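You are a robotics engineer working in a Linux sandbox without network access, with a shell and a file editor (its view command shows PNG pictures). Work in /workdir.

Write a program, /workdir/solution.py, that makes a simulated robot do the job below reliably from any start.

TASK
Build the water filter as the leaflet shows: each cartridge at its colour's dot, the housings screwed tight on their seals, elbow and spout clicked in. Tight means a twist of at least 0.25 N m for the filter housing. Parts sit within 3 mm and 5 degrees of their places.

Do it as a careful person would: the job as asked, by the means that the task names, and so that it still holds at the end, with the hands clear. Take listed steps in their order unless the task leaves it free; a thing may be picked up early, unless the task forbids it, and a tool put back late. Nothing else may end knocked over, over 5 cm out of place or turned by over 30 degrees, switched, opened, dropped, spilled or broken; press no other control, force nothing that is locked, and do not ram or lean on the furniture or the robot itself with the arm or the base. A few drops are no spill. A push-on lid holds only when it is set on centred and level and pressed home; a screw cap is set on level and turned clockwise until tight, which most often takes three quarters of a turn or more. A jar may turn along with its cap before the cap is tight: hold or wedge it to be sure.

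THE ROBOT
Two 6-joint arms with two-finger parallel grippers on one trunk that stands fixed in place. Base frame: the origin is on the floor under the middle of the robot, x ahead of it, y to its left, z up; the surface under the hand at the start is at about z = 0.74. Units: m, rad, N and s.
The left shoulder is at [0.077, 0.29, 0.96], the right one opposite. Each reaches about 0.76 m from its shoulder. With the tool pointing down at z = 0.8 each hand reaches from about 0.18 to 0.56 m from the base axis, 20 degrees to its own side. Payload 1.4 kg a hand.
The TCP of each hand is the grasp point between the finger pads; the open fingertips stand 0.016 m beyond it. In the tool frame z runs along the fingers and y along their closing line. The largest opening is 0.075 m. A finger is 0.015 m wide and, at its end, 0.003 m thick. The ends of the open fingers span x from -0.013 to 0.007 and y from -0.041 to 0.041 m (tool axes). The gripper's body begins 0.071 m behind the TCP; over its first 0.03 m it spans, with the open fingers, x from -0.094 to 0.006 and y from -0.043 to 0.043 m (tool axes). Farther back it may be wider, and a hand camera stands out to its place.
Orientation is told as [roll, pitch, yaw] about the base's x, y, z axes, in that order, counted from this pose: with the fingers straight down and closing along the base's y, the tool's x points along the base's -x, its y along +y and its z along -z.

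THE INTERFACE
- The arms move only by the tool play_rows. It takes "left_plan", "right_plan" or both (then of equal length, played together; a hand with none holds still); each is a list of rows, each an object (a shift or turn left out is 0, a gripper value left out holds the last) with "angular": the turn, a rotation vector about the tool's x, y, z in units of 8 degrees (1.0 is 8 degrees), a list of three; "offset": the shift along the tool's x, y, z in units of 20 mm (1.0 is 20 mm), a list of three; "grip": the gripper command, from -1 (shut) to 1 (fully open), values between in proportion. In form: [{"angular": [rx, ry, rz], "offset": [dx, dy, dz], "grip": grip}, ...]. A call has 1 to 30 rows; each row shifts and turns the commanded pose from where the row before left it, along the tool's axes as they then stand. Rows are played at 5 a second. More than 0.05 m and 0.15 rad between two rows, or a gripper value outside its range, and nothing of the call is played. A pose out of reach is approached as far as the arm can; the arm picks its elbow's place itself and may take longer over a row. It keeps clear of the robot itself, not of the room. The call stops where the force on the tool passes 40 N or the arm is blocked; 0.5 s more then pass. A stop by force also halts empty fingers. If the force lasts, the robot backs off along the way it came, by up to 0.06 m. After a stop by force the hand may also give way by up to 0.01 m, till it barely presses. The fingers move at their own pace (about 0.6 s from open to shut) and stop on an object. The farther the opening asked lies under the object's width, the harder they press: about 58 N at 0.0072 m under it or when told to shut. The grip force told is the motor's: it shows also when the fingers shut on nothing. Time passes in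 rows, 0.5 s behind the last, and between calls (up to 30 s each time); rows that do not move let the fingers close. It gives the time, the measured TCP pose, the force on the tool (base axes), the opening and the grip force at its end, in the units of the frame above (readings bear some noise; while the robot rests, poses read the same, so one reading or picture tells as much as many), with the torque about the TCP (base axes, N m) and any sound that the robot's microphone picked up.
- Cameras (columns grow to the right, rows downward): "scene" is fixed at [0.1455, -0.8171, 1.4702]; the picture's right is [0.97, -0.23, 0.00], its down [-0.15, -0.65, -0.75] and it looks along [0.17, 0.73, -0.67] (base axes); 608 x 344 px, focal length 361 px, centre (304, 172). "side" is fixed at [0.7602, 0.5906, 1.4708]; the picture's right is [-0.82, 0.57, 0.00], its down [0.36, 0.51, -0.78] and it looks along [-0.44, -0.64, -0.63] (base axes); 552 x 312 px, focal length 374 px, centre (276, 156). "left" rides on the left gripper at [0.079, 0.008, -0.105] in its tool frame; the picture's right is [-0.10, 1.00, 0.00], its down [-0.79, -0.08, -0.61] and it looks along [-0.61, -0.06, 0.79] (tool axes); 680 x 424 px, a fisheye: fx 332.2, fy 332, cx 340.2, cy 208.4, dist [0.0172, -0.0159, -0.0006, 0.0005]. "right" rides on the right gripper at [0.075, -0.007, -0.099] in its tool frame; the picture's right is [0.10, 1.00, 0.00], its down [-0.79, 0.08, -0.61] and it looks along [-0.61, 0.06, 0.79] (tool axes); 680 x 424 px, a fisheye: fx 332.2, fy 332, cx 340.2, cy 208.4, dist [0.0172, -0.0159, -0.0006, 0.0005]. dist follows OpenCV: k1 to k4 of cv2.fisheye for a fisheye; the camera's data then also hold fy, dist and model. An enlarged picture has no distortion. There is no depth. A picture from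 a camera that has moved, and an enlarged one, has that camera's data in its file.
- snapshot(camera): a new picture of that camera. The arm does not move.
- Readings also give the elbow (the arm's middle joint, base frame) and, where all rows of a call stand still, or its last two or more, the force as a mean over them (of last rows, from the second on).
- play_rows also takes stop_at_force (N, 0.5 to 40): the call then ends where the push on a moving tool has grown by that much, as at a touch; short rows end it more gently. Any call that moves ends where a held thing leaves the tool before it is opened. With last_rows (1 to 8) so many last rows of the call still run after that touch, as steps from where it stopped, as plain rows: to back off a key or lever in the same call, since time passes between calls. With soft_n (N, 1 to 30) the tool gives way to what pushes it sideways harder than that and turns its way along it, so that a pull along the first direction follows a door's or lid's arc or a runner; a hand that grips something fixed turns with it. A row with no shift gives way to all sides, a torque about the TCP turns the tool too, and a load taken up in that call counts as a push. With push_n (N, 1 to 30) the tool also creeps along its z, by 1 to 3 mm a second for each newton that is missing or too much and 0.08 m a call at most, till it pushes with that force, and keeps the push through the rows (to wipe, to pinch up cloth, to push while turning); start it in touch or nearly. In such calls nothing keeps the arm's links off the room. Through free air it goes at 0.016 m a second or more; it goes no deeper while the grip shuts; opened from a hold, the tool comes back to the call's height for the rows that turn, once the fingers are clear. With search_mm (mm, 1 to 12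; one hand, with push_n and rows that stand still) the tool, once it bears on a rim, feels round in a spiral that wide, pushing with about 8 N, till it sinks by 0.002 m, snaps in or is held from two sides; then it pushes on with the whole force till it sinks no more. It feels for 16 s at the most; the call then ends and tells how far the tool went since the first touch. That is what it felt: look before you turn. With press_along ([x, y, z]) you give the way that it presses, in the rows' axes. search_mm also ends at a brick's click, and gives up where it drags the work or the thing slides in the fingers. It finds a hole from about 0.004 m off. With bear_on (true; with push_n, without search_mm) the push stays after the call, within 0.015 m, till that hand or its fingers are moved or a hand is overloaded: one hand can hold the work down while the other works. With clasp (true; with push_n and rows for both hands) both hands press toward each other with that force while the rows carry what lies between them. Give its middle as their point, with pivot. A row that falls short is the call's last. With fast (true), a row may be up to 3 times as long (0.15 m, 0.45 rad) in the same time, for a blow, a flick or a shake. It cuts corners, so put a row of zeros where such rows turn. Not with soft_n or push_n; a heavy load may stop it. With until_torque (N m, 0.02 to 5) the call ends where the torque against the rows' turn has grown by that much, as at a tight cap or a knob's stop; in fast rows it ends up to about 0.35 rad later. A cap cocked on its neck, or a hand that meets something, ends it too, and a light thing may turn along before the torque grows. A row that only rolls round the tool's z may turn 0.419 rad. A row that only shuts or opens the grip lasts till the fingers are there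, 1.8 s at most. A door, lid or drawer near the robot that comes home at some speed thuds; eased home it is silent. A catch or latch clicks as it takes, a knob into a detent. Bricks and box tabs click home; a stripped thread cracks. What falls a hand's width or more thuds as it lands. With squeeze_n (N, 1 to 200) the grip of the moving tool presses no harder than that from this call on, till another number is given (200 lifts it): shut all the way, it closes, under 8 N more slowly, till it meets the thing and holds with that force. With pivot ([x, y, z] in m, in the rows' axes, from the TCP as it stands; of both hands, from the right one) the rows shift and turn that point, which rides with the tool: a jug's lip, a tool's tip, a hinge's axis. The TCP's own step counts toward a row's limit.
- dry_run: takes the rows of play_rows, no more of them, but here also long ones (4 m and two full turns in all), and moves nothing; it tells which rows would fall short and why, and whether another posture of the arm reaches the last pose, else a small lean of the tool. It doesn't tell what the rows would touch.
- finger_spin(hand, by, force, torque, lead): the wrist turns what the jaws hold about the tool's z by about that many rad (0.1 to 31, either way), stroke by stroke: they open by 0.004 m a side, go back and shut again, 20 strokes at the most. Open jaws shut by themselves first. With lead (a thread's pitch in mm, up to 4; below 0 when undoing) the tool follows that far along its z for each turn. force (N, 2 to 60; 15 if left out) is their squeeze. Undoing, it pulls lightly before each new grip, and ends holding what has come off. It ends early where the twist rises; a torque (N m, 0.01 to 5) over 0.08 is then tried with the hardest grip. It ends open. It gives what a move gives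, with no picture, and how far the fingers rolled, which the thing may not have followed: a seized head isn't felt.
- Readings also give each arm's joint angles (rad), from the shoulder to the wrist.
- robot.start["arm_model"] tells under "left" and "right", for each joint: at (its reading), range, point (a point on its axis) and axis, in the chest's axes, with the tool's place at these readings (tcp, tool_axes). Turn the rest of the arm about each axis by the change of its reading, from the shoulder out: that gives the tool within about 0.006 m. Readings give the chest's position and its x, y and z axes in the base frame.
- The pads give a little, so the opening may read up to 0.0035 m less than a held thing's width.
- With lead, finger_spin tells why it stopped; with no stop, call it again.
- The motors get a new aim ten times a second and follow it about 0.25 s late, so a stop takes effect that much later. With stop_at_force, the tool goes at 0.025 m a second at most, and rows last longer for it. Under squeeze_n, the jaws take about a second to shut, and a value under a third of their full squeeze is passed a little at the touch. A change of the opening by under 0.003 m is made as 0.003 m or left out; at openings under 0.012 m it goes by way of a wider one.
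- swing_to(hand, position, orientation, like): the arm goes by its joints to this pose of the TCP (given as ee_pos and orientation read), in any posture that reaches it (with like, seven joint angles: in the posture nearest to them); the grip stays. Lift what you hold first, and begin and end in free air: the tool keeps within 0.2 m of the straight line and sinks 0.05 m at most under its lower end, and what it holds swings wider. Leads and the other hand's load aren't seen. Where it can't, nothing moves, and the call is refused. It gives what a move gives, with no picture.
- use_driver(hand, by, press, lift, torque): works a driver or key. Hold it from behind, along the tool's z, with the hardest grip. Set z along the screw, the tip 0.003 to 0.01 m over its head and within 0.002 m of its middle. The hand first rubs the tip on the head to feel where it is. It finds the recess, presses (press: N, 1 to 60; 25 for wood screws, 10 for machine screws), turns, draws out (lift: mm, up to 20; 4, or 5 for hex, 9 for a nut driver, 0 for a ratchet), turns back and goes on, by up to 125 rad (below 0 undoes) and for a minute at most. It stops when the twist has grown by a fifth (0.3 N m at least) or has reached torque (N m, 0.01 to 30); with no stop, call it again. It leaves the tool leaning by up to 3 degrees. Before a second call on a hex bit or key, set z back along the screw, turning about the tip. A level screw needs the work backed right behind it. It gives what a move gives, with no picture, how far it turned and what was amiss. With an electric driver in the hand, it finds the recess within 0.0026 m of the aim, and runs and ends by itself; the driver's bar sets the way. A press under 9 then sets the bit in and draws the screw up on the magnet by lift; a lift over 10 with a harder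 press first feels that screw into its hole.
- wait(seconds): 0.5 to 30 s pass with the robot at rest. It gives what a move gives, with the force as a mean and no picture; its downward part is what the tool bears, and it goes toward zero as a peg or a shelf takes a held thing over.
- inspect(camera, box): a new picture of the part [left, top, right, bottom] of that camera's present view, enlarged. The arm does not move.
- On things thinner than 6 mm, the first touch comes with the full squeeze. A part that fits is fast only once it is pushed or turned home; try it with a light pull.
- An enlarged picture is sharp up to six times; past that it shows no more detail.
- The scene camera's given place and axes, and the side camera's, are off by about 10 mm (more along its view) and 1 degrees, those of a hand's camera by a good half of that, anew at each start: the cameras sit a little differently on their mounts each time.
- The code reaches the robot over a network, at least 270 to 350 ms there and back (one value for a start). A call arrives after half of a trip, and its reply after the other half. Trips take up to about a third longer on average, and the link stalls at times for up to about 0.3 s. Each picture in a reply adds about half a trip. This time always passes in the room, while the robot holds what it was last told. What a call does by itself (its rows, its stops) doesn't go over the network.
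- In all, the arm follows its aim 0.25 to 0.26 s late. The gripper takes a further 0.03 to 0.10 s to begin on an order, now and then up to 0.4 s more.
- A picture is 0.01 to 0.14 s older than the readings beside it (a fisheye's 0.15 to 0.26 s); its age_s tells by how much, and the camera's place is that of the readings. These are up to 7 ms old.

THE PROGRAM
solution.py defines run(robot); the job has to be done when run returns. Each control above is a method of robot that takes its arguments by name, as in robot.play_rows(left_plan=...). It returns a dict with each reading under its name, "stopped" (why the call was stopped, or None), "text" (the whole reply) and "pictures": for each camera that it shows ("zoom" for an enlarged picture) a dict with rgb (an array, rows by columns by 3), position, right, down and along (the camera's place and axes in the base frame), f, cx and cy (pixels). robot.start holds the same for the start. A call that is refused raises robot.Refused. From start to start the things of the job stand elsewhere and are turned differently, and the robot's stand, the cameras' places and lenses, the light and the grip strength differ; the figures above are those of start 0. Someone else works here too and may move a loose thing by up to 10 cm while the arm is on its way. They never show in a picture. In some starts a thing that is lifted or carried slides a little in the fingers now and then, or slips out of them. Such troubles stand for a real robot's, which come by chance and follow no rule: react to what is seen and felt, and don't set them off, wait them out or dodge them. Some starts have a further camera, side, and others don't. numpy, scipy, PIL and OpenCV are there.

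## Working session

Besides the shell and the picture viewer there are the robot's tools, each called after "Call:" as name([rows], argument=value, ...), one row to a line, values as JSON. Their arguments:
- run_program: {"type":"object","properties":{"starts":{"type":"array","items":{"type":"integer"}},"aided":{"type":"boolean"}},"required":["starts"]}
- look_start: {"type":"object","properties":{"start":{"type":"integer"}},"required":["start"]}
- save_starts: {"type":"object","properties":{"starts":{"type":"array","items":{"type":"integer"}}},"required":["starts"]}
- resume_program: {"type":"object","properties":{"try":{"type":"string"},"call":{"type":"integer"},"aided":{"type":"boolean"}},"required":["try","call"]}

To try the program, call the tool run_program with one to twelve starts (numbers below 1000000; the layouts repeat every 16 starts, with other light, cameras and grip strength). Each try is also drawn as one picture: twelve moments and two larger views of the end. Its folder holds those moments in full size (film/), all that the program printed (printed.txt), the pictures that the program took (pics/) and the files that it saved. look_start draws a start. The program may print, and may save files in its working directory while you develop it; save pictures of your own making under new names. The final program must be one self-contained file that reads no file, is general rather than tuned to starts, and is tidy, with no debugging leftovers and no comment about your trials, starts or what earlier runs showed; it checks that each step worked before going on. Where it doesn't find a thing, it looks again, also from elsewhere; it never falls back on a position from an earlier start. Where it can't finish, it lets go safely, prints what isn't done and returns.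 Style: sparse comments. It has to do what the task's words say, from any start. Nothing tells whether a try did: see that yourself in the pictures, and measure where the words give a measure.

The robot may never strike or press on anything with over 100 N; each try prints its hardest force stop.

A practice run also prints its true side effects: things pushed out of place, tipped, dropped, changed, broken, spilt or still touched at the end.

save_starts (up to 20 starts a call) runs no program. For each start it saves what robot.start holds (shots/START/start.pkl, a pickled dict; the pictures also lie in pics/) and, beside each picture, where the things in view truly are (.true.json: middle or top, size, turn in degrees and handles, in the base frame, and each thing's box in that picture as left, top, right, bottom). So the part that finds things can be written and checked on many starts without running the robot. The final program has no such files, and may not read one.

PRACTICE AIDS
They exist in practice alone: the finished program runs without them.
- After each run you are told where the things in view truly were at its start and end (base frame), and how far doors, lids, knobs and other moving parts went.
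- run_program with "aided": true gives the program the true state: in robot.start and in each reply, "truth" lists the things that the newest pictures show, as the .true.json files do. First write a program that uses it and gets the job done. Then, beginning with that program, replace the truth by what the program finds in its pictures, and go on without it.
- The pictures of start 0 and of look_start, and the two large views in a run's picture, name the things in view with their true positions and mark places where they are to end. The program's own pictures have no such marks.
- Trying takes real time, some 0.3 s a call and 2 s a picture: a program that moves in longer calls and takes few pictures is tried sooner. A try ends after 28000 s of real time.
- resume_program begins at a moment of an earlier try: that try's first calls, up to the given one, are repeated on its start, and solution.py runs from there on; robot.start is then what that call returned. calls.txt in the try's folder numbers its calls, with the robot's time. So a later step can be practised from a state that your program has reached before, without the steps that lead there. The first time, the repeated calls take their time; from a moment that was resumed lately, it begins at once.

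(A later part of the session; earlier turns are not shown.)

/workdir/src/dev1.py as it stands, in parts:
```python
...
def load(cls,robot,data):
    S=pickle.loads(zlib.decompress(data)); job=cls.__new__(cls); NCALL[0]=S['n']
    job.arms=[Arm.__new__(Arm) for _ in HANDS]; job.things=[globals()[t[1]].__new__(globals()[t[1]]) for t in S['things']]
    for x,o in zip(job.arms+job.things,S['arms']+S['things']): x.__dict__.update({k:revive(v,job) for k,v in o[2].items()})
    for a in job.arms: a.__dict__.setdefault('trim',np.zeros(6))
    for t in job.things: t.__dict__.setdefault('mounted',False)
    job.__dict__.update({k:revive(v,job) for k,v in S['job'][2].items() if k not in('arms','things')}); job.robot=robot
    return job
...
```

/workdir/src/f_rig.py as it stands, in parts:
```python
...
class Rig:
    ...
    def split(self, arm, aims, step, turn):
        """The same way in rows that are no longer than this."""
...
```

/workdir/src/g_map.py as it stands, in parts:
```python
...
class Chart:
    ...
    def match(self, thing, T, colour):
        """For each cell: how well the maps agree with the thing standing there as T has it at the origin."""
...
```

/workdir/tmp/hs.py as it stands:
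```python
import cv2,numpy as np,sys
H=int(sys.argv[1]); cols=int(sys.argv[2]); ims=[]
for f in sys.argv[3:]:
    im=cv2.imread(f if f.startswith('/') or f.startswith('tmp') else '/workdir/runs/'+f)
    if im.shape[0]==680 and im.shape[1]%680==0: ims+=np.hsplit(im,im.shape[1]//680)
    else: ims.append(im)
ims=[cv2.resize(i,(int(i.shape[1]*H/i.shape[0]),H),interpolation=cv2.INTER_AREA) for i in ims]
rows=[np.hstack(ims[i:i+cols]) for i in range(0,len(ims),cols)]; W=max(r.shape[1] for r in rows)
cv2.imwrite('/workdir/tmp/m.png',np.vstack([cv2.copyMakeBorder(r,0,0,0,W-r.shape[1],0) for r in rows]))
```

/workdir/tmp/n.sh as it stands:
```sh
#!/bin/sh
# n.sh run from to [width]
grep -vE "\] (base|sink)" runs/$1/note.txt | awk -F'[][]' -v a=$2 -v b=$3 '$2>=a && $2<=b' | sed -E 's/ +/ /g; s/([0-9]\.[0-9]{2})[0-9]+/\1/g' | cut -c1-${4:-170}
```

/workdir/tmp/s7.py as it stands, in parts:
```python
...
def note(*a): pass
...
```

Call:
run_program(starts=[65,72,77,78,79,80,73,75,82,83,84,86], aided=true)

```text
start 65: the program ran to its end; ended at 1651 s after 727 calls; force stops 0; side effects: none; picture: runs/058_start65/film.png
truly, at the start (base frame, m): water filter base middle [0.469, 0.025, 0.77], turned 131.0 degrees; red seal middle [0.258, 0.098, 0.751], turned -91.0 degrees; white filter cartridge middle [0.223, -0.382, 0.789], turned 133.0 degrees; red seal middle [0.256, 0.008, 0.751], turned -91.0 degrees; black filter cartridge middle [0.316, -0.201, 0.789], turned 120.0 degrees; red seal middle [0.255, -0.082, 0.751], turned -91.0 degrees; green filter cartridge middle [0.31, -0.397, 0.789], turned -3.0 degrees; filter housing middle [0.241, 0.23, 0.769], turned -35.0 degrees; filter housing middle [0.273, 0.408, 0.769], turned 39.0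 degrees; filter housing middle [0.485, 0.29, 0.769], turned 146.0 degrees; swan-neck spout middle [0.493, -0.259, 0.747], turned -86.0 degrees; blue inlet elbow middle [0.407, -0.403, 0.748], turned -104.0 degrees; wooden rest middle [0.256, 0.008, 0.744], turned -91.0 degrees
truly, at the end (base frame, m): water filter base middle [0.469, 0.025, 0.77], turned 131.0 degrees; red seal middle [0.403, 0.09, 0.772], turned -45.0 degrees; white filter cartridge middle [0.523, -0.049, 0.835], turned 6.0 degrees; red seal middle [0.523, -0.049, 0.772], turned 30.0 degrees; black filter cartridge middle [0.463, 0.02, 0.835], turned -150.0 degrees; red seal middle [0.462, 0.02, 0.772], turned -139.0 degrees; green filter cartridge middle [0.403, 0.09, 0.835], turned 86.0 degrees; filter housing middle [0.522, -0.05, 0.832], turned -138.0 degrees; filter housing middle [0.462, 0.02, 0.832], turned 113.0 degrees; filter housing middle [0.402, 0.09, 0.832], turned 64.0 degrees; swan-neck spout middle [0.336, 0.167, 0.865], turned 131.0 degrees; blue inlet elbow middle [0.567, -0.101, 0.794], turned 131.0 degrees

start 72: the program ran to its end; ended at 1789 s after 823 calls; force stops 0; side effects: none; picture: runs/058_start72/film.png
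truly, at the start (base frame, m): water filter base middle [0.538, 0.059, 0.77], turned -73.0 degrees; red seal middle [0.333, 0.038, 0.751], turned -74.0 degrees; white filter cartridge middle [0.456, -0.365, 0.789], turned -100.0 degrees; red seal middle [0.358, -0.048, 0.751], turned -74.0 degrees; black filter cartridge middle [0.353, -0.226, 0.789], turned 46.0 degrees; red seal middle [0.383, -0.135, 0.751], turned -74.0 degrees; green filter cartridge middle [0.444, -0.514, 0.789], turned -36.0 degrees; filter housing middle [0.321, 0.224, 0.769], turned -16.0 degrees; filter housing middle [0.425, 0.418, 0.769], turned 4.0 degrees; filter housing middle [0.592, 0.315, 0.769], turned 166.0 degrees; swan-neck spout middle [0.67, -0.296, 0.747], turned -75.0 degrees; blue inlet elbow middle [0.518, -0.31, 0.748], turned -101.0 degrees; wooden rest middle [0.358, -0.048, 0.744], turned -74.0 degrees
truly, at the end (base frame, m): water filter base middle [0.538, 0.06, 0.77], turned -73.0 degrees; red seal middle [0.518, 0.151, 0.772], turned -39.0 degrees; white filter cartridge middle [0.519, 0.151, 0.835], turned 17.0 degrees; red seal middle [0.546, 0.062, 0.772], turned 150.0 degrees; black filter cartridge middle [0.546, 0.062, 0.835], turned 131.0 degrees; red seal middle [0.572, -0.025, 0.772], turned -114.0 degrees; green filter cartridge middle [0.573, -0.026, 0.835], turned -50.0 degrees; filter housing middle [0.545, 0.063, 0.832], turned -172.0 degrees; filter housing middle [0.572, -0.025, 0.832], turned 170.0 degrees; filter housing middle [0.518, 0.151, 0.832], turned 90.0 degrees; swan-neck spout middle [0.601, -0.123, 0.865], turned -74.0 degrees; blue inlet elbow middle [0.499, 0.216, 0.794], turned -73.0 degrees

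start 77: the program ran to its end; ended at 1529 s after 700 calls; force stops 0; side effects: none; picture: runs/058_start77/film.png
truly, at the start (base frame, m): water filter base middle [0.478, -0.017, 0.77], turned -108.0 degrees; red seal middle [0.288, 0.068, 0.751], turned -86.0 degrees; white filter cartridge middle [0.313, -0.195, 0.789], turned 117.0 degrees; red seal middle [0.295, -0.022, 0.751], turned -86.0 degrees; black filter cartridge middle [0.263, -0.275, 0.789], turned -1.0 degrees; red seal middle [0.302, -0.112, 0.751], turned -86.0 degrees; green filter cartridge middle [0.435, -0.508, 0.789], turned 172.0 degrees; filter housing middle [0.289, 0.207, 0.769], turned -152.0 degrees; filter housing middle [0.38, 0.387, 0.769], turned 148.0 degrees; filter housing middle [0.583, 0.237, 0.769], turned 169.0 degrees; swan-neck spout middle [0.506, -0.289, 0.747], turned -89.0 degrees; blue inlet elbow middle [0.522, -0.425, 0.748], turned -89.0 degrees; wooden rest middle [0.295, -0.022, 0.744], turned -86.0 degrees
truly, at the end (base frame, m): water filter base middle [0.477, -0.017, 0.77], turned -108.0 degrees; red seal middle [0.512, 0.068, 0.772], turned -31.0 degrees; white filter cartridge middle [0.512, 0.068, 0.835], turned -141.0 degrees; red seal middle [0.457, -0.107, 0.772], turned -2.0 degrees; black filter cartridge middle [0.484, -0.019, 0.835], turned 11.0 degrees; red seal middle [0.485, -0.019, 0.772], turned -131.0 degrees; green filter cartridge middle [0.456, -0.107, 0.835], turned -144.0 degrees; filter housing middle [0.457, -0.107, 0.832], turned -175.0 degrees; filter housing middle [0.485, -0.02, 0.832], turned 159.0 degrees; filter housing middle [0.513, 0.068, 0.832], turned 61.0 degrees; swan-neck spout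 middle [0.426, -0.205, 0.865], turned -107.0 degrees; blue inlet elbow middle [0.533, 0.133, 0.794], turned -106.0 degrees

start 78: the program ran to its end; ended at 1608 s after 724 calls; force stops 0; side effects: none; picture: runs/058_start78/film.png
truly, at the start (base frame, m): water filter base middle [0.469, -0.017, 0.77], turned 119.0 degrees; red seal middle [0.25, 0.01, 0.751], turned -92.0 degrees; white filter cartridge middle [0.318, -0.269, 0.789], turned -72.0 degrees; red seal middle [0.246, -0.08, 0.751], turned -92.0 degrees; black filter cartridge middle [0.245, -0.259, 0.789], turned 75.0 degrees; red seal middle [0.243, -0.17, 0.751], turned -92.0 degrees; green filter cartridge middle [0.486, -0.511, 0.789], turned -166.0 degrees; filter housing middle [0.276, 0.254, 0.769], turned 163.0 degrees; filter housing middle [0.411, 0.375, 0.769], turned -164.0 degrees; filter housing middle [0.506, 0.237, 0.769], turned -35.0 degrees; swan-neck spout middle [0.506, -0.319, 0.747], turned -88.0 degrees; blue inlet elbow middle [0.312, -0.363, 0.748], turned -83.0 degrees; wooden rest middle [0.246, -0.08, 0.744], turned -92.0 degrees; leaflet middle [0.737, -0.054, 0.873], turned -87.0 degrees
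truly, at the end (base frame, m): water filter base middle [0.469, -0.017, 0.77], turned 119.0 degrees; red seal middle [0.419, 0.06, 0.772], turned -47.0 degrees; white filter cartridge middle [0.507, -0.101, 0.835], turned 5.0 degrees; red seal middle [0.463, -0.02, 0.772], turned -131.0 degrees; black filter cartridge middle [0.463, -0.021, 0.835], turned 173.0 degrees; red seal middle [0.507, -0.101, 0.772], turned -161.0 degrees; green filter cartridge middle [0.419, 0.06, 0.835], turned -177.0 degrees; filter housing middle [0.506, -0.102, 0.832], turned 92.0 degrees; filter housing middle [0.418, 0.06, 0.832], turned -139.0 degrees; filter housing middle [0.462, -0.021, 0.832], turned -40.0 degrees; swan-neck spout middle [0.37, 0.15, 0.865], turned 118.0 degrees; blue inlet elbow middle [0.539, -0.161, 0.794], turned 118.0 degrees

start 79: the program ran to its end; ended at 1570 s after 721 calls; force stops 0; side effects: none; picture: runs/058_start79/film.png
truly, at the start (base frame, m): water filter base middle [0.4, -0.083, 0.77], turned -84.0 degrees; red seal middle [0.259, -0.009, 0.751], turned -84.0 degrees; white filter cartridge middle [0.287, -0.365, 0.789], turned 178.0 degrees; red seal middle [0.269, -0.098, 0.751], turned -84.0 degrees; black filter cartridge middle [0.233, -0.334, 0.789], turned -83.0 degrees; red seal middle [0.278, -0.188, 0.751], turned -84.0 degrees; green filter cartridge middle [0.373, -0.548, 0.789], turned 16.0 degrees; filter housing middle [0.265, 0.242, 0.769], turned 25.0 degrees; filter housing middle [0.424, 0.341, 0.769], turned -106.0 degrees; filter housing middle [0.45, 0.195, 0.769], turned 16.0 degrees; swan-neck spout middle [0.561, -0.361, 0.747], turned -93.0 degrees; blue inlet elbow middle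 [0.487, -0.46, 0.748], turned -86.0 degrees; wooden rest middle [0.269, -0.098, 0.744], turned -84.0 degrees; leaflet middle [0.67, 0.016, 0.873], turned -88.0 degrees
truly, at the end (base frame, m): water filter base middle [0.4, -0.082, 0.77], turned -84.0 degrees; red seal middle [0.399, 0.01, 0.772], turned 30.0 degrees; white filter cartridge middle [0.399, 0.01, 0.835], turned 89.0 degrees; red seal middle [0.408, -0.081, 0.772], turned 2.0 degrees; black filter cartridge middle [0.409, -0.081, 0.835], turned -68.0 degrees; red seal middle [0.417, -0.172, 0.772], turned -133.0 degrees; green filter cartridge middle [0.418, -0.173, 0.835], turned 84.0 degrees; filter housing middle [0.408, -0.081, 0.832], turned 159.0 degrees; filter housing middle [0.399, 0.01, 0.832], turned 57.0 degrees; filter housing middle [0.418, -0.173, 0.832], turned 169.0 degrees; swan-neck spout middle [0.428, -0.274, 0.865], turned -84.0 degrees; blue inlet elbow middle [0.392, 0.078, 0.794], turned -84.0 degrees

start 80: the program ran to its end; ended at 1833 s after 882 calls; force stops 0; side effects: none; picture: runs/058_start80/film.png
truly, at the start (base frame, m): water filter base middle [0.56, 0.073, 0.77], turned -94.0 degrees; red seal middle [0.22, 0.035, 0.751], turned -86.0 degrees; white filter cartridge middle [0.27, -0.461, 0.789], turned 1.0 degrees; red seal middle [0.227, -0.054, 0.751], turned -86.0 degrees; black filter cartridge middle [0.313, -0.314, 0.789], turned 12.0 degrees; red seal middle [0.234, -0.144, 0.751], turned -86.0 degrees; green filter cartridge middle [0.337, -0.447, 0.789], turned 48.0 degrees; filter housing middle [0.292, 0.15, 0.769], turned -91.0 degrees; filter housing middle [0.327, 0.36, 0.769], turned 28.0 degrees;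 filter housing middle [0.426, 0.126, 0.769], turned 106.0 degrees; swan-neck spout middle [0.487, -0.237, 0.747], turned -93.0 degrees; blue inlet elbow middle [0.434, -0.491, 0.748], turned -124.0 degrees; wooden rest middle [0.227, -0.054, 0.744], turned -86.0 degrees
truly, at the end (base frame, m): water filter base middle [0.56, 0.073, 0.77], turned -95.0 degrees; red seal middle [0.576, 0.163, 0.772], turned -17.0 degrees; white filter cartridge middle [0.576, 0.164, 0.835], turned 74.0 degrees; red seal middle [0.568, 0.073, 0.772], turned 151.0 degrees; black filter cartridge middle [0.569, 0.072, 0.835], turned 87.0 degrees; red seal middle [0.561, -0.019, 0.772], turned -163.0 degrees; green filter cartridge middle [0.562, -0.019, 0.835], turned -177.0 degrees; filter housing middle [0.568, 0.072, 0.832], turned -94.0 degrees; filter housing middle [0.561, -0.019, 0.832], turned 167.0 degrees; filter housing middle [0.576, 0.164, 0.832], turned 78.0 degrees; swan-neck spout middle [0.553, -0.121, 0.865], turned -95.0 degrees; blue inlet elbow middle [0.581, 0.232, 0.794], turned -94.0 degrees

start 73: the program ran to its end; ended at 1623 s after 729 calls; force stops 0; side effects: none; picture: runs/058_start73/film.png
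truly, at the start (base frame, m): water filter base middle [0.459, 0.173, 0.77], turned 76.0 degrees; red seal middle [0.298, 0.161, 0.751], turned -95.0 degrees; white filter cartridge middle [0.339, -0.282, 0.789], turned -66.0 degrees; red seal middle [0.291, 0.071, 0.751], turned -95.0 degrees; black filter cartridge middle [0.322, -0.158, 0.789], turned -53.0 degrees; red seal middle [0.284, -0.018, 0.751], turned -95.0 degrees; green filter cartridge middle [0.421, -0.283, 0.789], turned -155.0 degrees; filter housing middle [0.295, 0.347, 0.769], turned 104.0 degrees; filter housing middle [0.297, 0.518, 0.769], turned -83.0 degrees; filter housing middle [0.483, 0.506, 0.769], turned 47.0 degrees; swan-neck spout middle [0.528, -0.142, 0.747], turned -75.0 degrees; blue inlet elbow middle [0.58, -0.255, 0.748], turned -102.0 degrees; wooden rest middle [0.291, 0.071, 0.744], turned -95.0 degrees
truly, at the end (base frame, m): water filter base middle [0.459, 0.174, 0.77], turned 76.0 degrees; red seal middle [0.474, 0.264, 0.772], turned -30.0 degrees; white filter cartridge middle [0.429, 0.086, 0.835], turned -84.0 degrees; red seal middle [0.451, 0.175, 0.772], turned -171.0 degrees; black filter cartridge middle [0.451, 0.176, 0.835], turned 82.0 degrees; red seal middle [0.43, 0.085, 0.772], turned 176.0 degrees; green filter cartridge middle [0.473, 0.265, 0.835], turned -146.0 degrees; filter housing middle [0.429, 0.086, 0.832], turned -161.0 degrees; filter housing middle [0.473, 0.265, 0.832], turned 129.0 degrees; filter housing middle [0.451, 0.175, 0.832], turned 119.0 degrees; swan-neck spout middle [0.498, 0.364, 0.865], turned 76.0 degrees; blue inlet elbow middle [0.413, 0.02, 0.794], turned 75.0 degrees; tall plate hoop middle [0.44, -0.712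, 0.798], turned -90.0 degrees; low plate hoop middle [0.44, -0.747, 0.782], turned -90.0 degrees

start 75: the program ran to its end; ended at 1812 s after 797 calls; force stops 0; side effects: none; picture: runs/058_start75/film.png
truly, at the start (base frame, m): water filter base middle [0.557, 0.096, 0.77], turned 91.0 degrees; red seal middle [0.265, 0.168, 0.751], turned -63.0 degrees; white filter cartridge middle [0.322, -0.278, 0.789], turned -138.0 degrees; red seal middle [0.306, 0.088, 0.751], turned -63.0 degrees; black filter cartridge middle [0.32, -0.138, 0.789], turned -153.0 degrees; red seal middle [0.347, 0.008, 0.751], turned -63.0 degrees; green filter cartridge middle [0.416, -0.382, 0.789], turned 91.0 degrees; filter housing middle [0.258, 0.289, 0.769], turned -139.0 degrees; filter housing middle [0.44, 0.453, 0.769], turned -37.0 degrees; filter housing middle [0.437, 0.306, 0.769], turned -93.0 degrees; swan-neck spout middle [0.504, -0.178, 0.747], turned -96.0 degrees; blue inlet elbow middle [0.392, -0.291, 0.748], turned -68.0 degrees; wooden rest middle [0.306, 0.088, 0.744], turned -63.0 degrees
truly, at the end (base frame, m): water filter base middle [0.557, 0.097, 0.77], turned 91.0 degrees; red seal middle [0.549, 0.097, 0.772], turned -16.0 degrees; white filter cartridge middle [0.551, 0.004, 0.835], turned -66.0 degrees; red seal middle [0.547, 0.189, 0.772], turned -27.0 degrees; black filter cartridge middle [0.549, 0.096, 0.835], turned -42.0 degrees; red seal middle [0.552, 0.005, 0.772], turned -167.0 degrees; green filter cartridge middle [0.547, 0.189, 0.835], turned -167.0 degrees; filter housing middle [0.547, 0.189, 0.832], turned -75.0 degrees; filter housing middle [0.551, 0.005, 0.832], turned 164.0 degrees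; filter housing middle [0.549, 0.097, 0.832], turned 174.0 degrees; swan-neck spout middle [0.544, 0.29, 0.865], turned 91.0 degrees; blue inlet elbow middle [0.552, -0.063, 0.794], turned 86.0 degrees; tall plate hoop middle [0.39, -0.762, 0.798], turned -90.0 degrees
The elbow has snapped in, but it does not point straight outward.

start 82: the program ran to its end; ended at 1857 s after 839 calls; force stops 0; side effects: none; picture: runs/058_start82/film.png
truly, at the start (base frame, m): water filter base middle [0.49, -0.016, 0.77], turned -90.0 degrees; red seal middle [0.259, -0.004, 0.751], turned -95.0 degrees; white filter cartridge middle [0.249, -0.478, 0.789], turned 151.0 degrees; red seal middle [0.252, -0.094, 0.751], turned -95.0 degrees; black filter cartridge middle [0.237, -0.276, 0.789], turned 157.0 degrees; red seal middle [0.245, -0.183, 0.751], turned -95.0 degrees; green filter cartridge middle [0.391, -0.497, 0.789], turned -150.0 degrees; filter housing middle [0.199, 0.168, 0.769], turned 90.0 degrees; filter housing middle [0.233, 0.315, 0.798], turned -80.0 degrees; filter housing middle [0.343, 0.156, 0.769], turned -180.0 degrees; swan-neck spout middle [0.477, -0.286, 0.747], turned -89.0 degrees; blue inlet elbow middle [0.444, -0.38, 0.748], turned -62.0 degrees; wooden rest middle [0.252, -0.094, 0.744], turned -95.0 degrees
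truly, at the end (base frame, m): water filter base middle [0.49, -0.017, 0.77], turned -90.0 degrees; red seal middle [0.499, 0.076, 0.772], turned -30.0 degrees; white filter cartridge middle [0.498, 0.076, 0.835], turned -50.0 degrees; red seal middle [0.499, -0.016, 0.772], turned -145.0 degrees; black filter cartridge middle [0.498, -0.017, 0.835], turned -141.0 degrees; red seal middle [0.498, -0.109, 0.772], turned -132.0 degrees; green filter cartridge middle [0.499, -0.108, 0.835], turned 9.0 degrees; filter housing middle [0.499, -0.109, 0.832], turned 144.0 degrees; filter housing middle [0.498, -0.017, 0.832], turned 178.0 degrees; filter housing middle [0.498, 0.075, 0.832], turned -176.0 degrees; swan-neck spout middle [0.499, -0.211, 0.865], turned -90.0 degrees; blue inlet elbow middle [0.498, 0.143, 0.794], turned -89.0 degrees

start 83: the program ran to its end; ended at 1487 s after 675 calls; force stops 0; side effects: none; picture: runs/058_start83/film.png
truly, at the start (base frame, m): water filter base middle [0.467, 0.0, 0.77], turned 59.0 degrees; red seal middle [0.234, 0.078, 0.751], turned -84.0 degrees; white filter cartridge middle [0.291, -0.294, 0.789], turned -8.0 degrees; red seal middle [0.244, -0.012, 0.751], turned -84.0 degrees; black filter cartridge middle [0.252, -0.196, 0.789], turned 57.0 degrees; red seal middle [0.254, -0.101, 0.751], turned -84.0 degrees; green filter cartridge middle [0.366, -0.345, 0.789], turned -101.0 degrees; filter housing middle [0.251, 0.244, 0.769], turned -170.0 degrees; filter housing middle [0.314, 0.374, 0.769], turned -14.0 degrees; filter housing middle [0.471, 0.264, 0.769], turned -92.0 degrees; swan-neck spout middle [0.455, -0.247, 0.747], turned -90.0 degrees; blue inlet elbow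 middle [0.56, -0.38, 0.748], turned -123.0 degrees; wooden rest middle [0.244, -0.012, 0.744], turned -84.0 degrees; leaflet middle [0.721, -0.001, 0.873], turned -91.0 degrees
truly, at the end (base frame, m): water filter base middle [0.466, -0.001, 0.77], turned 59.0 degrees; red seal middle [0.507, 0.083, 0.772], turned -34.0 degrees; white filter cartridge middle [0.412, -0.075, 0.835], turned 51.0 degrees; red seal middle [0.46, 0.003, 0.772], turned -45.0 degrees; black filter cartridge middle [0.459, 0.004, 0.835], turned 155.0 degrees; red seal middle [0.413, -0.075, 0.772], turned -115.0 degrees; green filter cartridge middle [0.506, 0.083, 0.835], turned 18.0 degrees; filter housing middle [0.46, 0.003, 0.832], turned 122.0 degrees; filter housing middle [0.507, 0.082, 0.832], turned 100.0 degrees; filter housing middle [0.412, -0.075, 0.832], turned 151.0 degrees; swan-neck spout middle [0.56, 0.17, 0.865], turned 59.0 degrees; blue inlet elbow middle [0.378, -0.134, 0.794], turned 62.0 degrees

start 84: the program ran to its end; ended at 1630 s after 737 calls; force stops 0; side effects: none; picture: runs/058_start84/film.png
truly, at the start (base frame, m): water filter base middle [0.491, 0.054, 0.77], turned -89.0 degrees; red seal middle [0.36, 0.074, 0.751], turned -90.0 degrees; white filter cartridge middle [0.456, -0.34, 0.789], turned 118.0 degrees; red seal middle [0.36, -0.016, 0.751], turned -90.0 degrees; black filter cartridge middle [0.372, -0.185, 0.789], turned -150.0 degrees; red seal middle [0.36, -0.106, 0.751], turned -90.0 degrees; green filter cartridge middle [0.357, -0.326, 0.789], turned 12.0 degrees; filter housing middle [0.356, 0.335, 0.769], turned 27.0 degrees; filter housing middle [0.505, 0.492, 0.769], turned 94.0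 degrees; filter housing middle [0.508, 0.314, 0.769], turned 20.0 degrees; swan-neck spout middle [0.558, -0.195, 0.747], turned -94.0 degrees; blue inlet elbow middle [0.569, -0.308, 0.748], turned -119.0 degrees; wooden rest middle [0.36, -0.016, 0.744], turned -90.0 degrees; leaflet middle [0.718, 0.142, 0.873], turned -91.0 degrees
truly, at the end (base frame, m): water filter base middle [0.49, 0.055, 0.77], turned -89.0 degrees; red seal middle [0.497, 0.147, 0.772], turned -37.0 degrees; white filter cartridge middle [0.497, 0.147, 0.835], turned -130.0 degrees; red seal middle [0.499, 0.056, 0.772], turned 163.0 degrees; black filter cartridge middle [0.499, 0.056, 0.835], turned -130.0 degrees; red seal middle [0.5, -0.036, 0.772], turned -139.0 degrees; green filter cartridge middle [0.5, -0.036, 0.835], turned 75.0 degrees; filter housing middle [0.496, 0.148, 0.832], turned 120.0 degrees; filter housing middle [0.498, 0.056, 0.832], turned -167.0 degrees; filter housing middle [0.501, -0.036, 0.832], turned -176.0 degrees; swan-neck spout middle [0.503, -0.138, 0.865], turned -89.0 degrees; blue inlet elbow middle [0.495, 0.216, 0.794], turned -88.0 degrees

start 86: the program ran to its end; ended at 1815 s after 828 calls; force stops 0; side effects: none; picture: runs/058_start86/film.png
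truly, at the start (base frame, m): water filter base middle [0.511, 0.074, 0.77], turned -82.0 degrees; red seal middle [0.383, 0.145, 0.751], turned -100.0 degrees; white filter cartridge middle [0.418, -0.188, 0.789], turned -137.0 degrees; red seal middle [0.368, 0.056, 0.751], turned -100.0 degrees; black filter cartridge middle [0.328, -0.134, 0.789], turned -133.0 degrees; red seal middle [0.353, -0.033, 0.751], turned -100.0 degrees; green filter cartridge middle [0.396, -0.277, 0.789], turned 11.0 degrees; filter housing middle [0.33, 0.276, 0.769], turned -31.0 degrees; filter housing middle [0.528, 0.512, 0.769], turned -101.0 degrees; filter housing middle [0.58, 0.372, 0.769], turned -162.0 degrees; swan-neck spout middle [0.583, -0.199, 0.747], turned -97.0 degrees; blue inlet elbow middle [0.589, -0.302, 0.748], turned -116.0 degrees; wooden rest middle [0.368, 0.056, 0.744], turned -100.0 degrees
truly, at the end (base frame, m): water filter base middle [0.512, 0.074, 0.77], turned -82.0 degrees; red seal middle [0.52, 0.076, 0.772], turned -25.0 degrees; white filter cartridge middle [0.506, 0.166, 0.835], turned -61.0 degrees; red seal middle [0.507, 0.166, 0.772], turned -42.0 degrees; black filter cartridge middle [0.52, 0.075, 0.835], turned -25.0 degrees; red seal middle [0.534, -0.015, 0.772], turned -116.0 degrees; green filter cartridge middle [0.533, -0.016, 0.835], turned 58.0 degrees; filter housing middle [0.533, -0.016, 0.832], turned -179.0 degrees; filter housing middle [0.52, 0.075, 0.832], turned -159.0 degrees; filter housing middle [0.506, 0.166, 0.832], turned 91.0 degrees; swan-neck spout middle [0.548, -0.117, 0.865], turned -82.0 degrees; blue inlet elbow middle [0.496, 0.233, 0.794], turned -80.0 degrees
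```

```bash
cd /workdir; grep -H -E "TROUBLE|SOUND.*thud|gauge second" runs/058_*/note.txt | sed 's/runs.058_//; s/.note.txt//' | cut -c1-170; cat tmp/p3.py; python tmp/p3.py 058 | cut -c1-330
```

```text
start73:[400] gauge second 0.46 77
start75:[657] gauge second 0.0 0
start77:[97] TROUBLE fit_seal Trouble('no way was found to pass the seal to the other hand') 
start78:[247] TROUBLE fit_housing Lost('the housing is not where it was') 
start78:[678] TROUBLE plug_in Trouble('the spout has swung in the fingers') 
start80:[325] TROUBLE fit_housing Lost('the housing is not where it was') 
start82:[231] TROUBLE fit_cartridge Trouble('the black cartridge did not go down on its seat') 
start82:[682] SOUND heard: thud ['stopped', 'text', 'time_s', 'chest position', 'chest axes', 'heard', 'truth', 'pictures']
start82:[682] TROUBLE plug_in Lost('the elbow slipped out of the fingers') 
start84:[592] TROUBLE plug_in Lost('the elbow is not where it was') 
start86:[258] gauge second 0.36 84
start86:[682] TROUBLE plug_in Lost('the spout is not where it was') 
import pickle,sys,glob,re,numpy as np
for run in sorted(glob.glob('runs/%s_start*'%sys.argv[1])):
    notes=[(int(m.group(1)),m.group(2)) for m in (re.match(r'\[(\d+)\] (.*)',l) for l in open(run+'/note.txt')) if m]
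    L=pickle.load(open(run+'/log.pkl','rb'))
    for name,key in (('elbow','elbow'),('spout','spout')):
        g=[n for n,t in notes if t.startswith('gauge '+name)]
        d=[n for n,t in notes if t.startswith('DONE '+name)]
        if not g: continue
        ev=[]; by=None; last=None
        for l in L:
            th=l['r'].get('truth') or []
            for t in th:
                if 'base' in t['name']: by=t['yaw']
            if l['n']<g[0] or d and l['n']>d[0] or l['name'] not in('inspect','snapshot'): continue
            for t in th:
                if key in t['name'] and t['centre'][2]<(0.9 if name=='spout' else 0.83) and t['size'][2]>(0.17 if name=='spout' else 0.035):
                    e=(round(t['centre'][2]*1e3),int((t['yaw']-by+90)%180-90))
                    if e!=last: ev.append((l['n'],'%d:%+d'%(e[0]%100,e[1]))); last=e
        for n,t in notes:
            if g[0]<=n<=(d[0] if d else 9999):
                if t.startswith('strength'): ev.append((n-.1,'S%.0f'%float(t.split()[2])))
                if t.startswith('SOUND heard: snap'): ev.append((n,'SNAP'))
                if t.startswith('TROUBLE'): ev.append((n,'T'))
        print(run[-2:],name,' '.join(e for _,e in sorted(ev)))
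65 elbow 78:-55 18:+4 19:+4 12:+0 18:+0 S14 SNAP 94:+0
65 spout 74:-36 90:+0 66:+0 S32 SNAP 65:+0
72 elbow 77:-28 78:-28 20:+0 S32 SNAP 94:+0
72 spout 61:-2 85:+0 83:+0 90:-1 66:+1 S19 SNAP 65:-1
73 elbow 72:+2 73:+2 18:+0 S32 SNAP 94:-1
73 spout 70:+29 90:-1 87:-1 66:-1 S32 SNAP 65:+0
75 elbow 77:+21 78:+21 18:-4 S14 SNAP 94:-5
75 spout 72:-7 93:+0 92:-1 91:-1 88:+0 91:+0 92:+0 66:+2 S28 SNAP 65:+0
77 elbow 72:+19 74:+19 20:+0 S31 SNAP 94:+2
77 spout 73:+19 85:+1 83:+2 90:+1 66:+1 S31 SNAP 65:+1
78 elbow 78:-22 17:-1 S32 SNAP 94:-1
78 spout 76:-27 91:-1 T 95:-1 93:-1 66:-1 S32 SNAP 65:-1
79 elbow 74:-2 75:-2 19:+0 16:+0 S32 SNAP 94:+0
79 spout 69:-9 89:+0 88:+0 87:+0 66:+0 S32 SNAP 65:+0
80 elbow 73:-28 19:+0 20:-4 12:+1 13:+1 S18 SNAP 94:+1
80 spout 72:+3 91:+1 90:+1 90:+3 89:+3 66:+3 S21 SNAP 65:+0
82 elbow 79:+28 80:+27 T 48:-63 74:-63 20:+0 19:+0 S32 SNAP 94:+1
82 spout 75:+1 87:+0 86:+0 90:+0 66:+0 S30 SNAP 65:+0
83 elbow 69:-1 72:-1 17:+2 S15 SNAP 94:+3
83 spout 75:+33 89:-1 88:-1 66:+0 S18 SNAP 65:+0
84 elbow 75:-30 76:-30 18:+0 S32 SNAP 94:+1
84 spout 70:-4 89:+1 88:+1 66:+1 S23 SNAP 65:+0
86 elbow 71:-34 73:-34 20:+1 19:+1 S32 SNAP 94:+2
86 spout 65:-14 91:+0 90:+0 89:+0 91:+1 90:+1 66:+1 S14 SNAP 65:+0
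```

```bash
cd /workdir && sh tmp/n.sh 058_start75 640 700 170 | grep -v "sink\|snap [0-9]"; ls runs/058_start75 | grep -E "^f6[4-9]"; echo; sh tmp/n.sh 058_start83 570 625 170 | grep -v "sink\|snap [0-9]"; for r in 048 049 057; do python tmp/p3.py $r | grep elbow | awk '{printf "%s:%s ", $1,$NF}'; echo; done
```

```text
[640] tighten 0.56 0.09 [0.27 0.34 0.54]
[640] turned 724 False [0.17 0.09 0.15] [0.12 0.05 0.55]
[646] on base housing [0.67, 0.68] 226 [91.93 7.80 33.52 0.98 -5.53 0.00]
[647] DONE housing [('filter housing', [91.2, 8.4, 92.0], -75.0, [0.05, 0.05, 0.11]), ('filter housing', [-92.9, 7.6, 92.0], 164.0, [0.05, 0.05, 0.11]), ('filter housing'
[647] CHECKPOINT
[650] pick elbow right 0.91 [-0.49 0.34 0. ]
[655] seize [ 0.60 0.02 0.25 -2.36 6.58 2.53] 0.00 0.01
[657] gauge first 0.0 0
[657] gauge second 0.0 0
[657] gauge elbow 1.0 4 [ -8.22 0.36 13.29 -15.25 -6.35 -0.14] [ 0. 0. 0. 0. -0. -0. -0. 0. 0.]
[659] gauge elbow 0.84 43 [ 0.55 -0.04 -2.18 1.94 2.23 2.20] [ 0. 0. 0. -0.26 -0.22 0.74 0.00 0.02 -0.15]
[659] hand over elbow right
[663] gauge first 0.75 4
[663] gauge elbow 0.62 8 [ 3.41 -0.11 -6.86 1.09 179.09 -0.08] [ 0. 0. 0. -0. -0. 0. -0. -0. 0.]
[665] gauge elbow 0.87 45 [ 0.57 -0.47 0.68 3.02 7.07 4.96] [ 0. 0. 0. 0.88 0.38 0.53 -0.07 0.33 -0.09]
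[668] gauge elbow 0.76 45 [-0.74 0.42 0.37 -4.55 2.29 2.71] [ 0. 0. 0. 0.06 0.21 0.42 0.05 0.15 -0.10]
[674] seize [ 0.19 -0.08 -0.11 -0.03 -0.54 -0.95] 0.03 0.03
[677] gauge elbow 0.72 57 [ -1.30 0.44 0.30 -52.59 -17.63 -51.95 ] [ 0. 0. 0. -0. -0. 0. 0. 0. -0.]
[684] gauge elbow 0.81 96 [ -1.07 -0.27 -0.48 -26.77 12.92 -6.05] [-0.15 0.32 1.23 -0.04 -0.30 -0.57 1.02 -1.07 -0.43]
[699] left 2.1
[699] strength 10.51 13.71
f646_onbase.jpg
f657_gauge.jpg
f659_gauge.jpg
f663_gauge.jpg
f665_gauge.jpg
f668_gauge.jpg
f677_gauge.jpg
f684_gauge.jpg

[572] seize [-2.43 1.05 0.03 -0.01 -1.09 2.96] 0.03 0.03
[575] gauge elbow 0.7 53 [ -3.11 0.87 -2.31 35.63 -59.19 21.23] [ 0. 0. 0. -0. 0. 0. -0. -0. -0.]
[581] gauge elbow 0.77 90 [-1.42 -0.92 0.26 14.15 29.01 -1.73] [-0.41 -1.42 -0.81 0.03 -0.10 -0.93 0.12 -0.68 -0.89]
[592] left 1.7
[592] strength 11.22 15.42
[593] SOUND heard: snap ['stopped', 'text', 'time_s', 'chest position', 'chest axes', 'heard', 'truth', 'pictures']
[599] on base elbow [0.6, 0.42, 0.47, 0.6, 0.6, 0.6, 0.6, 0.6, 0.59, 0.57] 97 [ -151.94 7.94 30.80 -1.32 6.59 -3073.29]
[600] DONE elbow [('blue inlet elb', [-159.3, 6.9, 54.0], 62.0, [0.03, 0.01, 0.04])]
[600] CHECKPOINT
[605] pick spout right 0.47 [-1.96 -0.11 0. ]
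[608] seize [ 0.44 -0.25 -0.11 2.68 -0.20 -2.45] 0.01 0.01
[610] gauge spout 0.64 50 [ -6.32 -0.13 5.02 -34.99 37.46 -2.26] [0. 0. 0. 0. 0. 0. 0. 0. 0.]
[610] hand over spout right
[613] gauge spout 0.8 54 [-0.83 0.46 2.01 39.37 49.21 -4.95] [ 0. 0. 0. -0. -0. -0. 0. -0. -0.]
[616] gauge spout 0.72 156 [ 2.75 -0.20 -7.07 11.33 -63.44 -10.12 ] [ 0. 0. 0. 0.10 -0.28 0.23 0.14 0.44 -0.16]
[621] seize [ 0.30 0.01 -1.46 -3.08 0.35 0.68] 0.01 0.01
[624] gauge spout 0.81 86 [ -1.82 -0.46 -0.90 -11.44 22.18 2.09] [ 0. 0. 0. -0. 0. 0. 0. -0. -0.]
48:94:+2 50:94:+0 51:94:+2 52:94:+0 53:94:+1 56:93:-1 58:94:+0 60:T 63:94:+1 
49:94:+4 50:94:+2 54:94:+0 55:94:+0 57:94:+0 59:94:+0 60:94:+2 61:94:-2 62:94:-1 64:94:-3 67:94:+0 68:94:+1 
65:94:+0 66:94:+1 69:94:+0 70:94:+1 71:94:+0 72:94:+0 74:94:+0 76:94:+0 77:94:+0 78:94:+1 80:94:+0 
```

```bash
cd /workdir && python tmp/hs.py 520 3 058_start75/f677_gauge.jpg 058_start75/f684_gauge.jpg 058_start83/f575_gauge.jpg 058_start83/f581_gauge.jpg; sh tmp/n.sh 058_start75 699 712 170 | grep -v "sink"
```

```text
[699] left 2.1
[699] strength 10.51 13.71
[700] snap 10.0 [ 0. 0. -1.] [ 1.80 -0.93 1.40 -0.59 -4.32 -5.43] [-1.2 1.4 9.9]
[701] SOUND heard: snap ['stopped', 'text', 'time_s', 'chest position', 'chest axes', 'heard', 'truth', 'pictures']
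[701] snap 12.0 [ 0.17 -0.1 -1. ] [ 1.96 -1.96 -0.14 -15.00 -10.13 -0.07 ] [ 1. -2.3 10.1]
[707] on base elbow [0.77, 0.57, 0.77, 0.77, 0.77, 0.77, 0.77, 0.54, 0.54, 0.51] 106 [-152.06 8.01 30.52 2.40 3.22 3051.95]
[708] DONE elbow [('blue inlet elb', [-159.9, 7.8, 54.0], 86.0, [0.03, 0.01, 0.04])]
[708] CHECKPOINT
[712] pick spout right 0.65 [ 1.30 -0.67 0. ]
```

View /workdir/tmp/m.png

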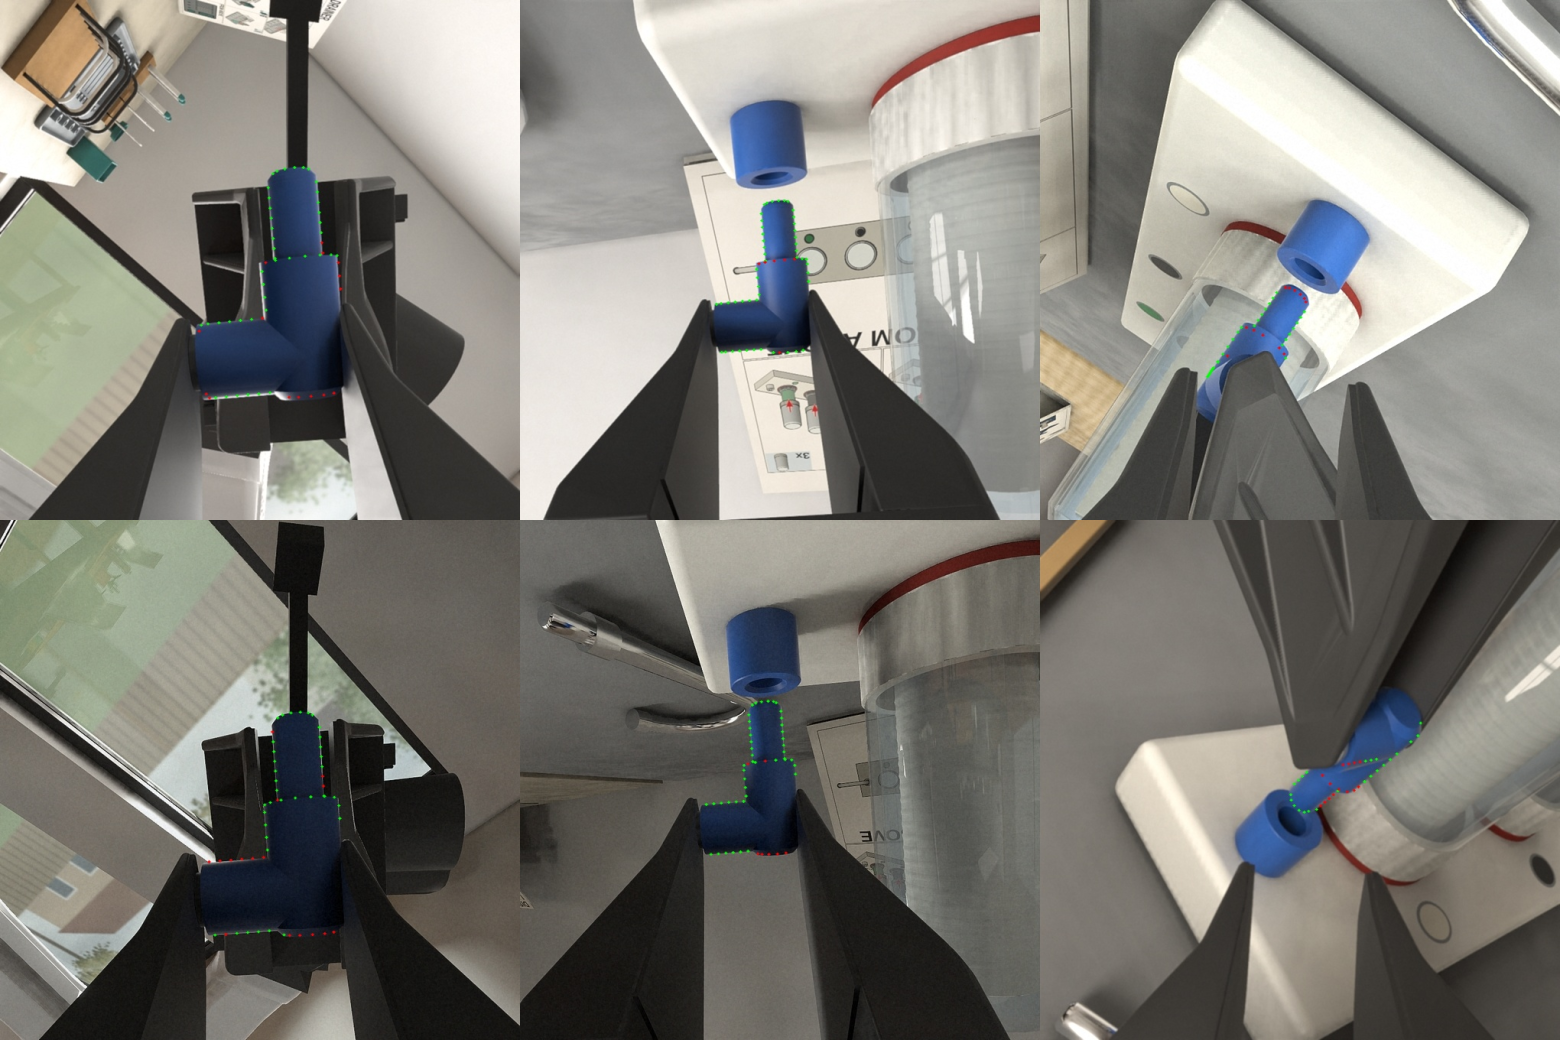

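```bash
cd /workdir && cat > tmp/p4.py <<'E'
import pickle,sys,glob,re,numpy as np
for run in sorted(sum((glob.glob('runs/%s_start*'%r) for r in sys.argv[1:]),[])):
    notes=[(int(m.group(1)),m.group(2)) for m in (re.match(r'\[(\d+)\] (.*)',l) for l in open(run+'/note.txt')) if m]
    L=pickle.load(open(run+'/log.pkl','rb'))
    d=[n for n,t in notes if t.startswith('DONE elbow')]
    if not d: continue
    sn=[n for n,t in notes if t.startswith('SOUND heard: snap') and n<=d[0]]
    if not sn: continue
    sz=[(n,t) for n,t in notes if t.startswith('seize') and n<sn[-1]][-1]
    l=[l for l in L if l['n']==sn[-1]][0]
    if 'T' not in l: continue
    T=l['T']; ax=T[2,:3]
    G=[np.array(re.findall(r'\[([^\]]*)\]',t)[0].split(),float) for n,t in notes if t.startswith('gauge elbow') and sz[0]<n<=sn[-1]]
    by=ey=None
    for l in L:
        if l['n']>d[0]: break
        for t in l['r'].get('truth') or []:
            if 'base' in t['name']: by=t['yaw']; bc=t['centre']
            if 'elbow' in t['name']: ey=t['yaw']
    bx=np.array([np.cos(np.radians(by)),np.sin(np.radians(by)),0])
    print(run[5:],'w',sz[1].split()[-1],'close.x %.2f close.z %.2f'%(abs(T[:3,1]@bx),abs(T[2,1])),'z %.0f'%((T[2,3]-.77)*1e3),'gauges',[round(np.degrees(g[3:]@ax/1e3),1) for g in G],'sum %.1f'%sum(np.degrees(g[3:]@ax/1e3) for g in G),'true',(ey-by+90)%180-90)
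E
python tmp/p4.py 048 049 057 058 | sed 's/np.float64//g'
```

```text
048_start48 w 0.016 close.x 0.00 close.z 0.49 z 37 gauges [(0.9), (-1.0)] sum -0.1 true 2.0
048_start50 w 0.016 close.x 0.00 close.z 0.02 z 42 gauges [(0.4), (-0.8)] sum -0.4 true 0.0
048_start51 w 0.016 close.x 0.03 close.z 0.51 z 40 gauges [(-0.0), (-0.6)] sum -0.6 true 2.0
048_start52 w 0.016 close.x 0.01 close.z 0.01 z 38 gauges [(-1.0), (0.7)] sum -0.3 true 0.0
048_start53 w 0.016 close.x 0.02 close.z 0.51 z 39 gauges [(-1.4), (1.0)] sum -0.4 true 1.0
048_start56 w 0.016 close.x 0.03 close.z 0.02 z 41 gauges [(-0.5), (1.1)] sum 0.6 true -1.0
048_start58 w 0.016 close.x 0.01 close.z 0.50 z 38 gauges [(-0.2), (-0.0)] sum -0.2 true 0.0
048_start63 w 0.016 close.x 0.02 close.z 0.06 z 54 gauges [(-1.8), (0.1), (0.1)] sum -1.6 true 1.0
049_start49 w 0.016 close.x 0.01 close.z 0.51 z 37 gauges [(-0.2), (-1.1)] sum -1.3 true 4.0
049_start50 w 0.016 close.x 0.02 close.z 0.01 z 38 gauges [(-0.2), (-1.4)] sum -1.6 true 2.0
049_start54 w 0.016 close.x 0.01 close.z 0.02 z 49 gauges [(0.5), (-0.9)] sum -0.3 true 0.0
049_start55 w 0.016 close.x 0.01 close.z 0.02 z 42 gauges [(-0.1), (0.7)] sum 0.5 true 0.0
049_start57 w 0.016 close.x 0.01 close.z 0.00 z 38 gauges [(-0.1), (-0.1)] sum -0.1 true 0.0
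049_start59 w 0.032 close.x 1.00 close.z 0.01 z 34 gauges [(0.3), (-0.2)] sum 0.2 true 0.0
049_start60 w 0.016 close.x 0.00 close.z 0.50 z 41 gauges [(0.1), (0.3)] sum 0.4 true 2.0
049_start61 w 0.016 close.x 0.02 close.z 0.00 z 42 gauges [(0.1), (0.6), (0.6)] sum 1.3 true -2.0
049_start62 w 0.016 close.x 0.02 close.z 0.00 z 36 gauges [(-0.0), (0.1)] sum 0.1 true -1.0
049_start64 w 0.016 close.x 0.03 close.z 0.51 z 42 gauges [(0.3), (0.2)] sum 0.6 true -3.0
049_start67 w 0.016 close.x 0.01 close.z 0.50 z 44 gauges [(-0.3), (-0.2)] sum -0.5 true 0.0
049_start68 w 0.016 close.x 0.01 close.z 0.00 z 39 gauges [(-0.1), (1.0)] sum 0.9 true 1.0
057_start65 w 0.016 close.x 0.01 close.z 0.50 z 40 gauges [(-0.7), (-1.2), (1.0)] sum -0.9 true 0.0
057_start66 w 0.016 close.x 0.00 close.z 0.02 z 36 gauges [(-0.2), (-0.6), (0.5)] sum -0.2 true 1.0
057_start69 w 0.016 close.x 0.00 close.z 0.52 z 41 gauges [(0.1), (1.0), (-0.6)] sum 0.5 true 0.0
057_start70 w 0.016 close.x 0.01 close.z 0.02 z 40 gauges [(-0.2), (0.5), (-0.6)] sum -0.3 true 1.0
057_start71 w 0.016 close.x 0.01 close.z 0.01 z 38 gauges [(0.5), (-0.4), (0.4)] sum 0.5 true 0.0
057_start72 w 0.016 close.x 0.01 close.z 0.00 z 39 gauges [(-0.2), (-0.3), (0.3)] sum -0.2 true 0.0
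057_start74 w 0.016 close.x 0.00 close.z 0.48 z 40 gauges [(-0.4), (-0.6), (0.2)] sum -0.9 true 0.0
057_start76 w 0.016 close.x 0.02 close.z 0.54 z 39 gauges [(0.1), (-0.4), (0.7), (-0.4)] sum 0.0 true 0.0
057_start77 w 0.016 close.x 0.00 close.z 0.01 z 35 gauges [(-0.5), (1.4), (0.1), (-0.5)] sum 0.5 true 0.0
057_start78 w 0.016 close.x 0.00 close.z 0.00 z 39 gauges [(-0.3), (-0.5), (0.2)] sum -0.6 true 1.0
057_start80 w 0.016 close.x 0.02 close.z 0.50 z 39 gauges [(0.0), (-0.3), (-0.2)] sum -0.5 true 0.0
058_start65 w 0.032 close.x 1.00 close.z 0.00 z 37 gauges [(-3.3), (3.5), (0.1), (0.2)] sum 0.4 true 0.0
058_start72 w 0.016 close.x 0.01 close.z 0.01 z 34 gauges [(-0.8), (0.4)] sum -0.5 true 0.0
058_start73 w 0.016 close.x 0.02 close.z 0.02 z 40 gauges [(-0.4), (0.5)] sum 0.1 true -1.0
058_start75 w 0.032 close.x 1.00 close.z 0.00 z 39 gauges [(4.1), (1.5)] sum 5.6 true -5.0
058_start77 w 0.016 close.x 0.02 close.z 0.01 z 37 gauges [(0.2), (-0.8)] sum -0.5 true 2.0
058_start78 w 0.016 close.x 0.02 close.z 0.01 z 42 gauges [(0.1), (-0.1)] sum 0.1 true -1.0
058_start79 w 0.016 close.x 0.01 close.z 0.01 z 35 gauges [(-0.5), (0.1), (-0.0)] sum -0.4 true 0.0
058_start80 w 0.016 close.x 0.01 close.z 0.52 z 39 gauges [(-0.4), (3.4), (-4.2), (-0.1)] sum -1.3 true 1.0
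058_start82 w 0.016 close.x 0.01 close.z 0.01 z 38 gauges [(0.3), (-1.4)] sum -1.1 true 1.0
058_start83 w 0.032 close.x 1.00 close.z 0.01 z 38 gauges [(-2.4), (-0.6)] sum -3.0 true 3.0
058_start84 w 0.016 close.x 0.01 close.z 0.01 z 36 gauges [(-0.3), (-0.2)] sum -0.6 true 1.0
058_start86 w 0.016 close.x 0.02 close.z 0.03 z 36 gauges [(-0.7), (-1.1)] sum -1.8 true 2.0
```

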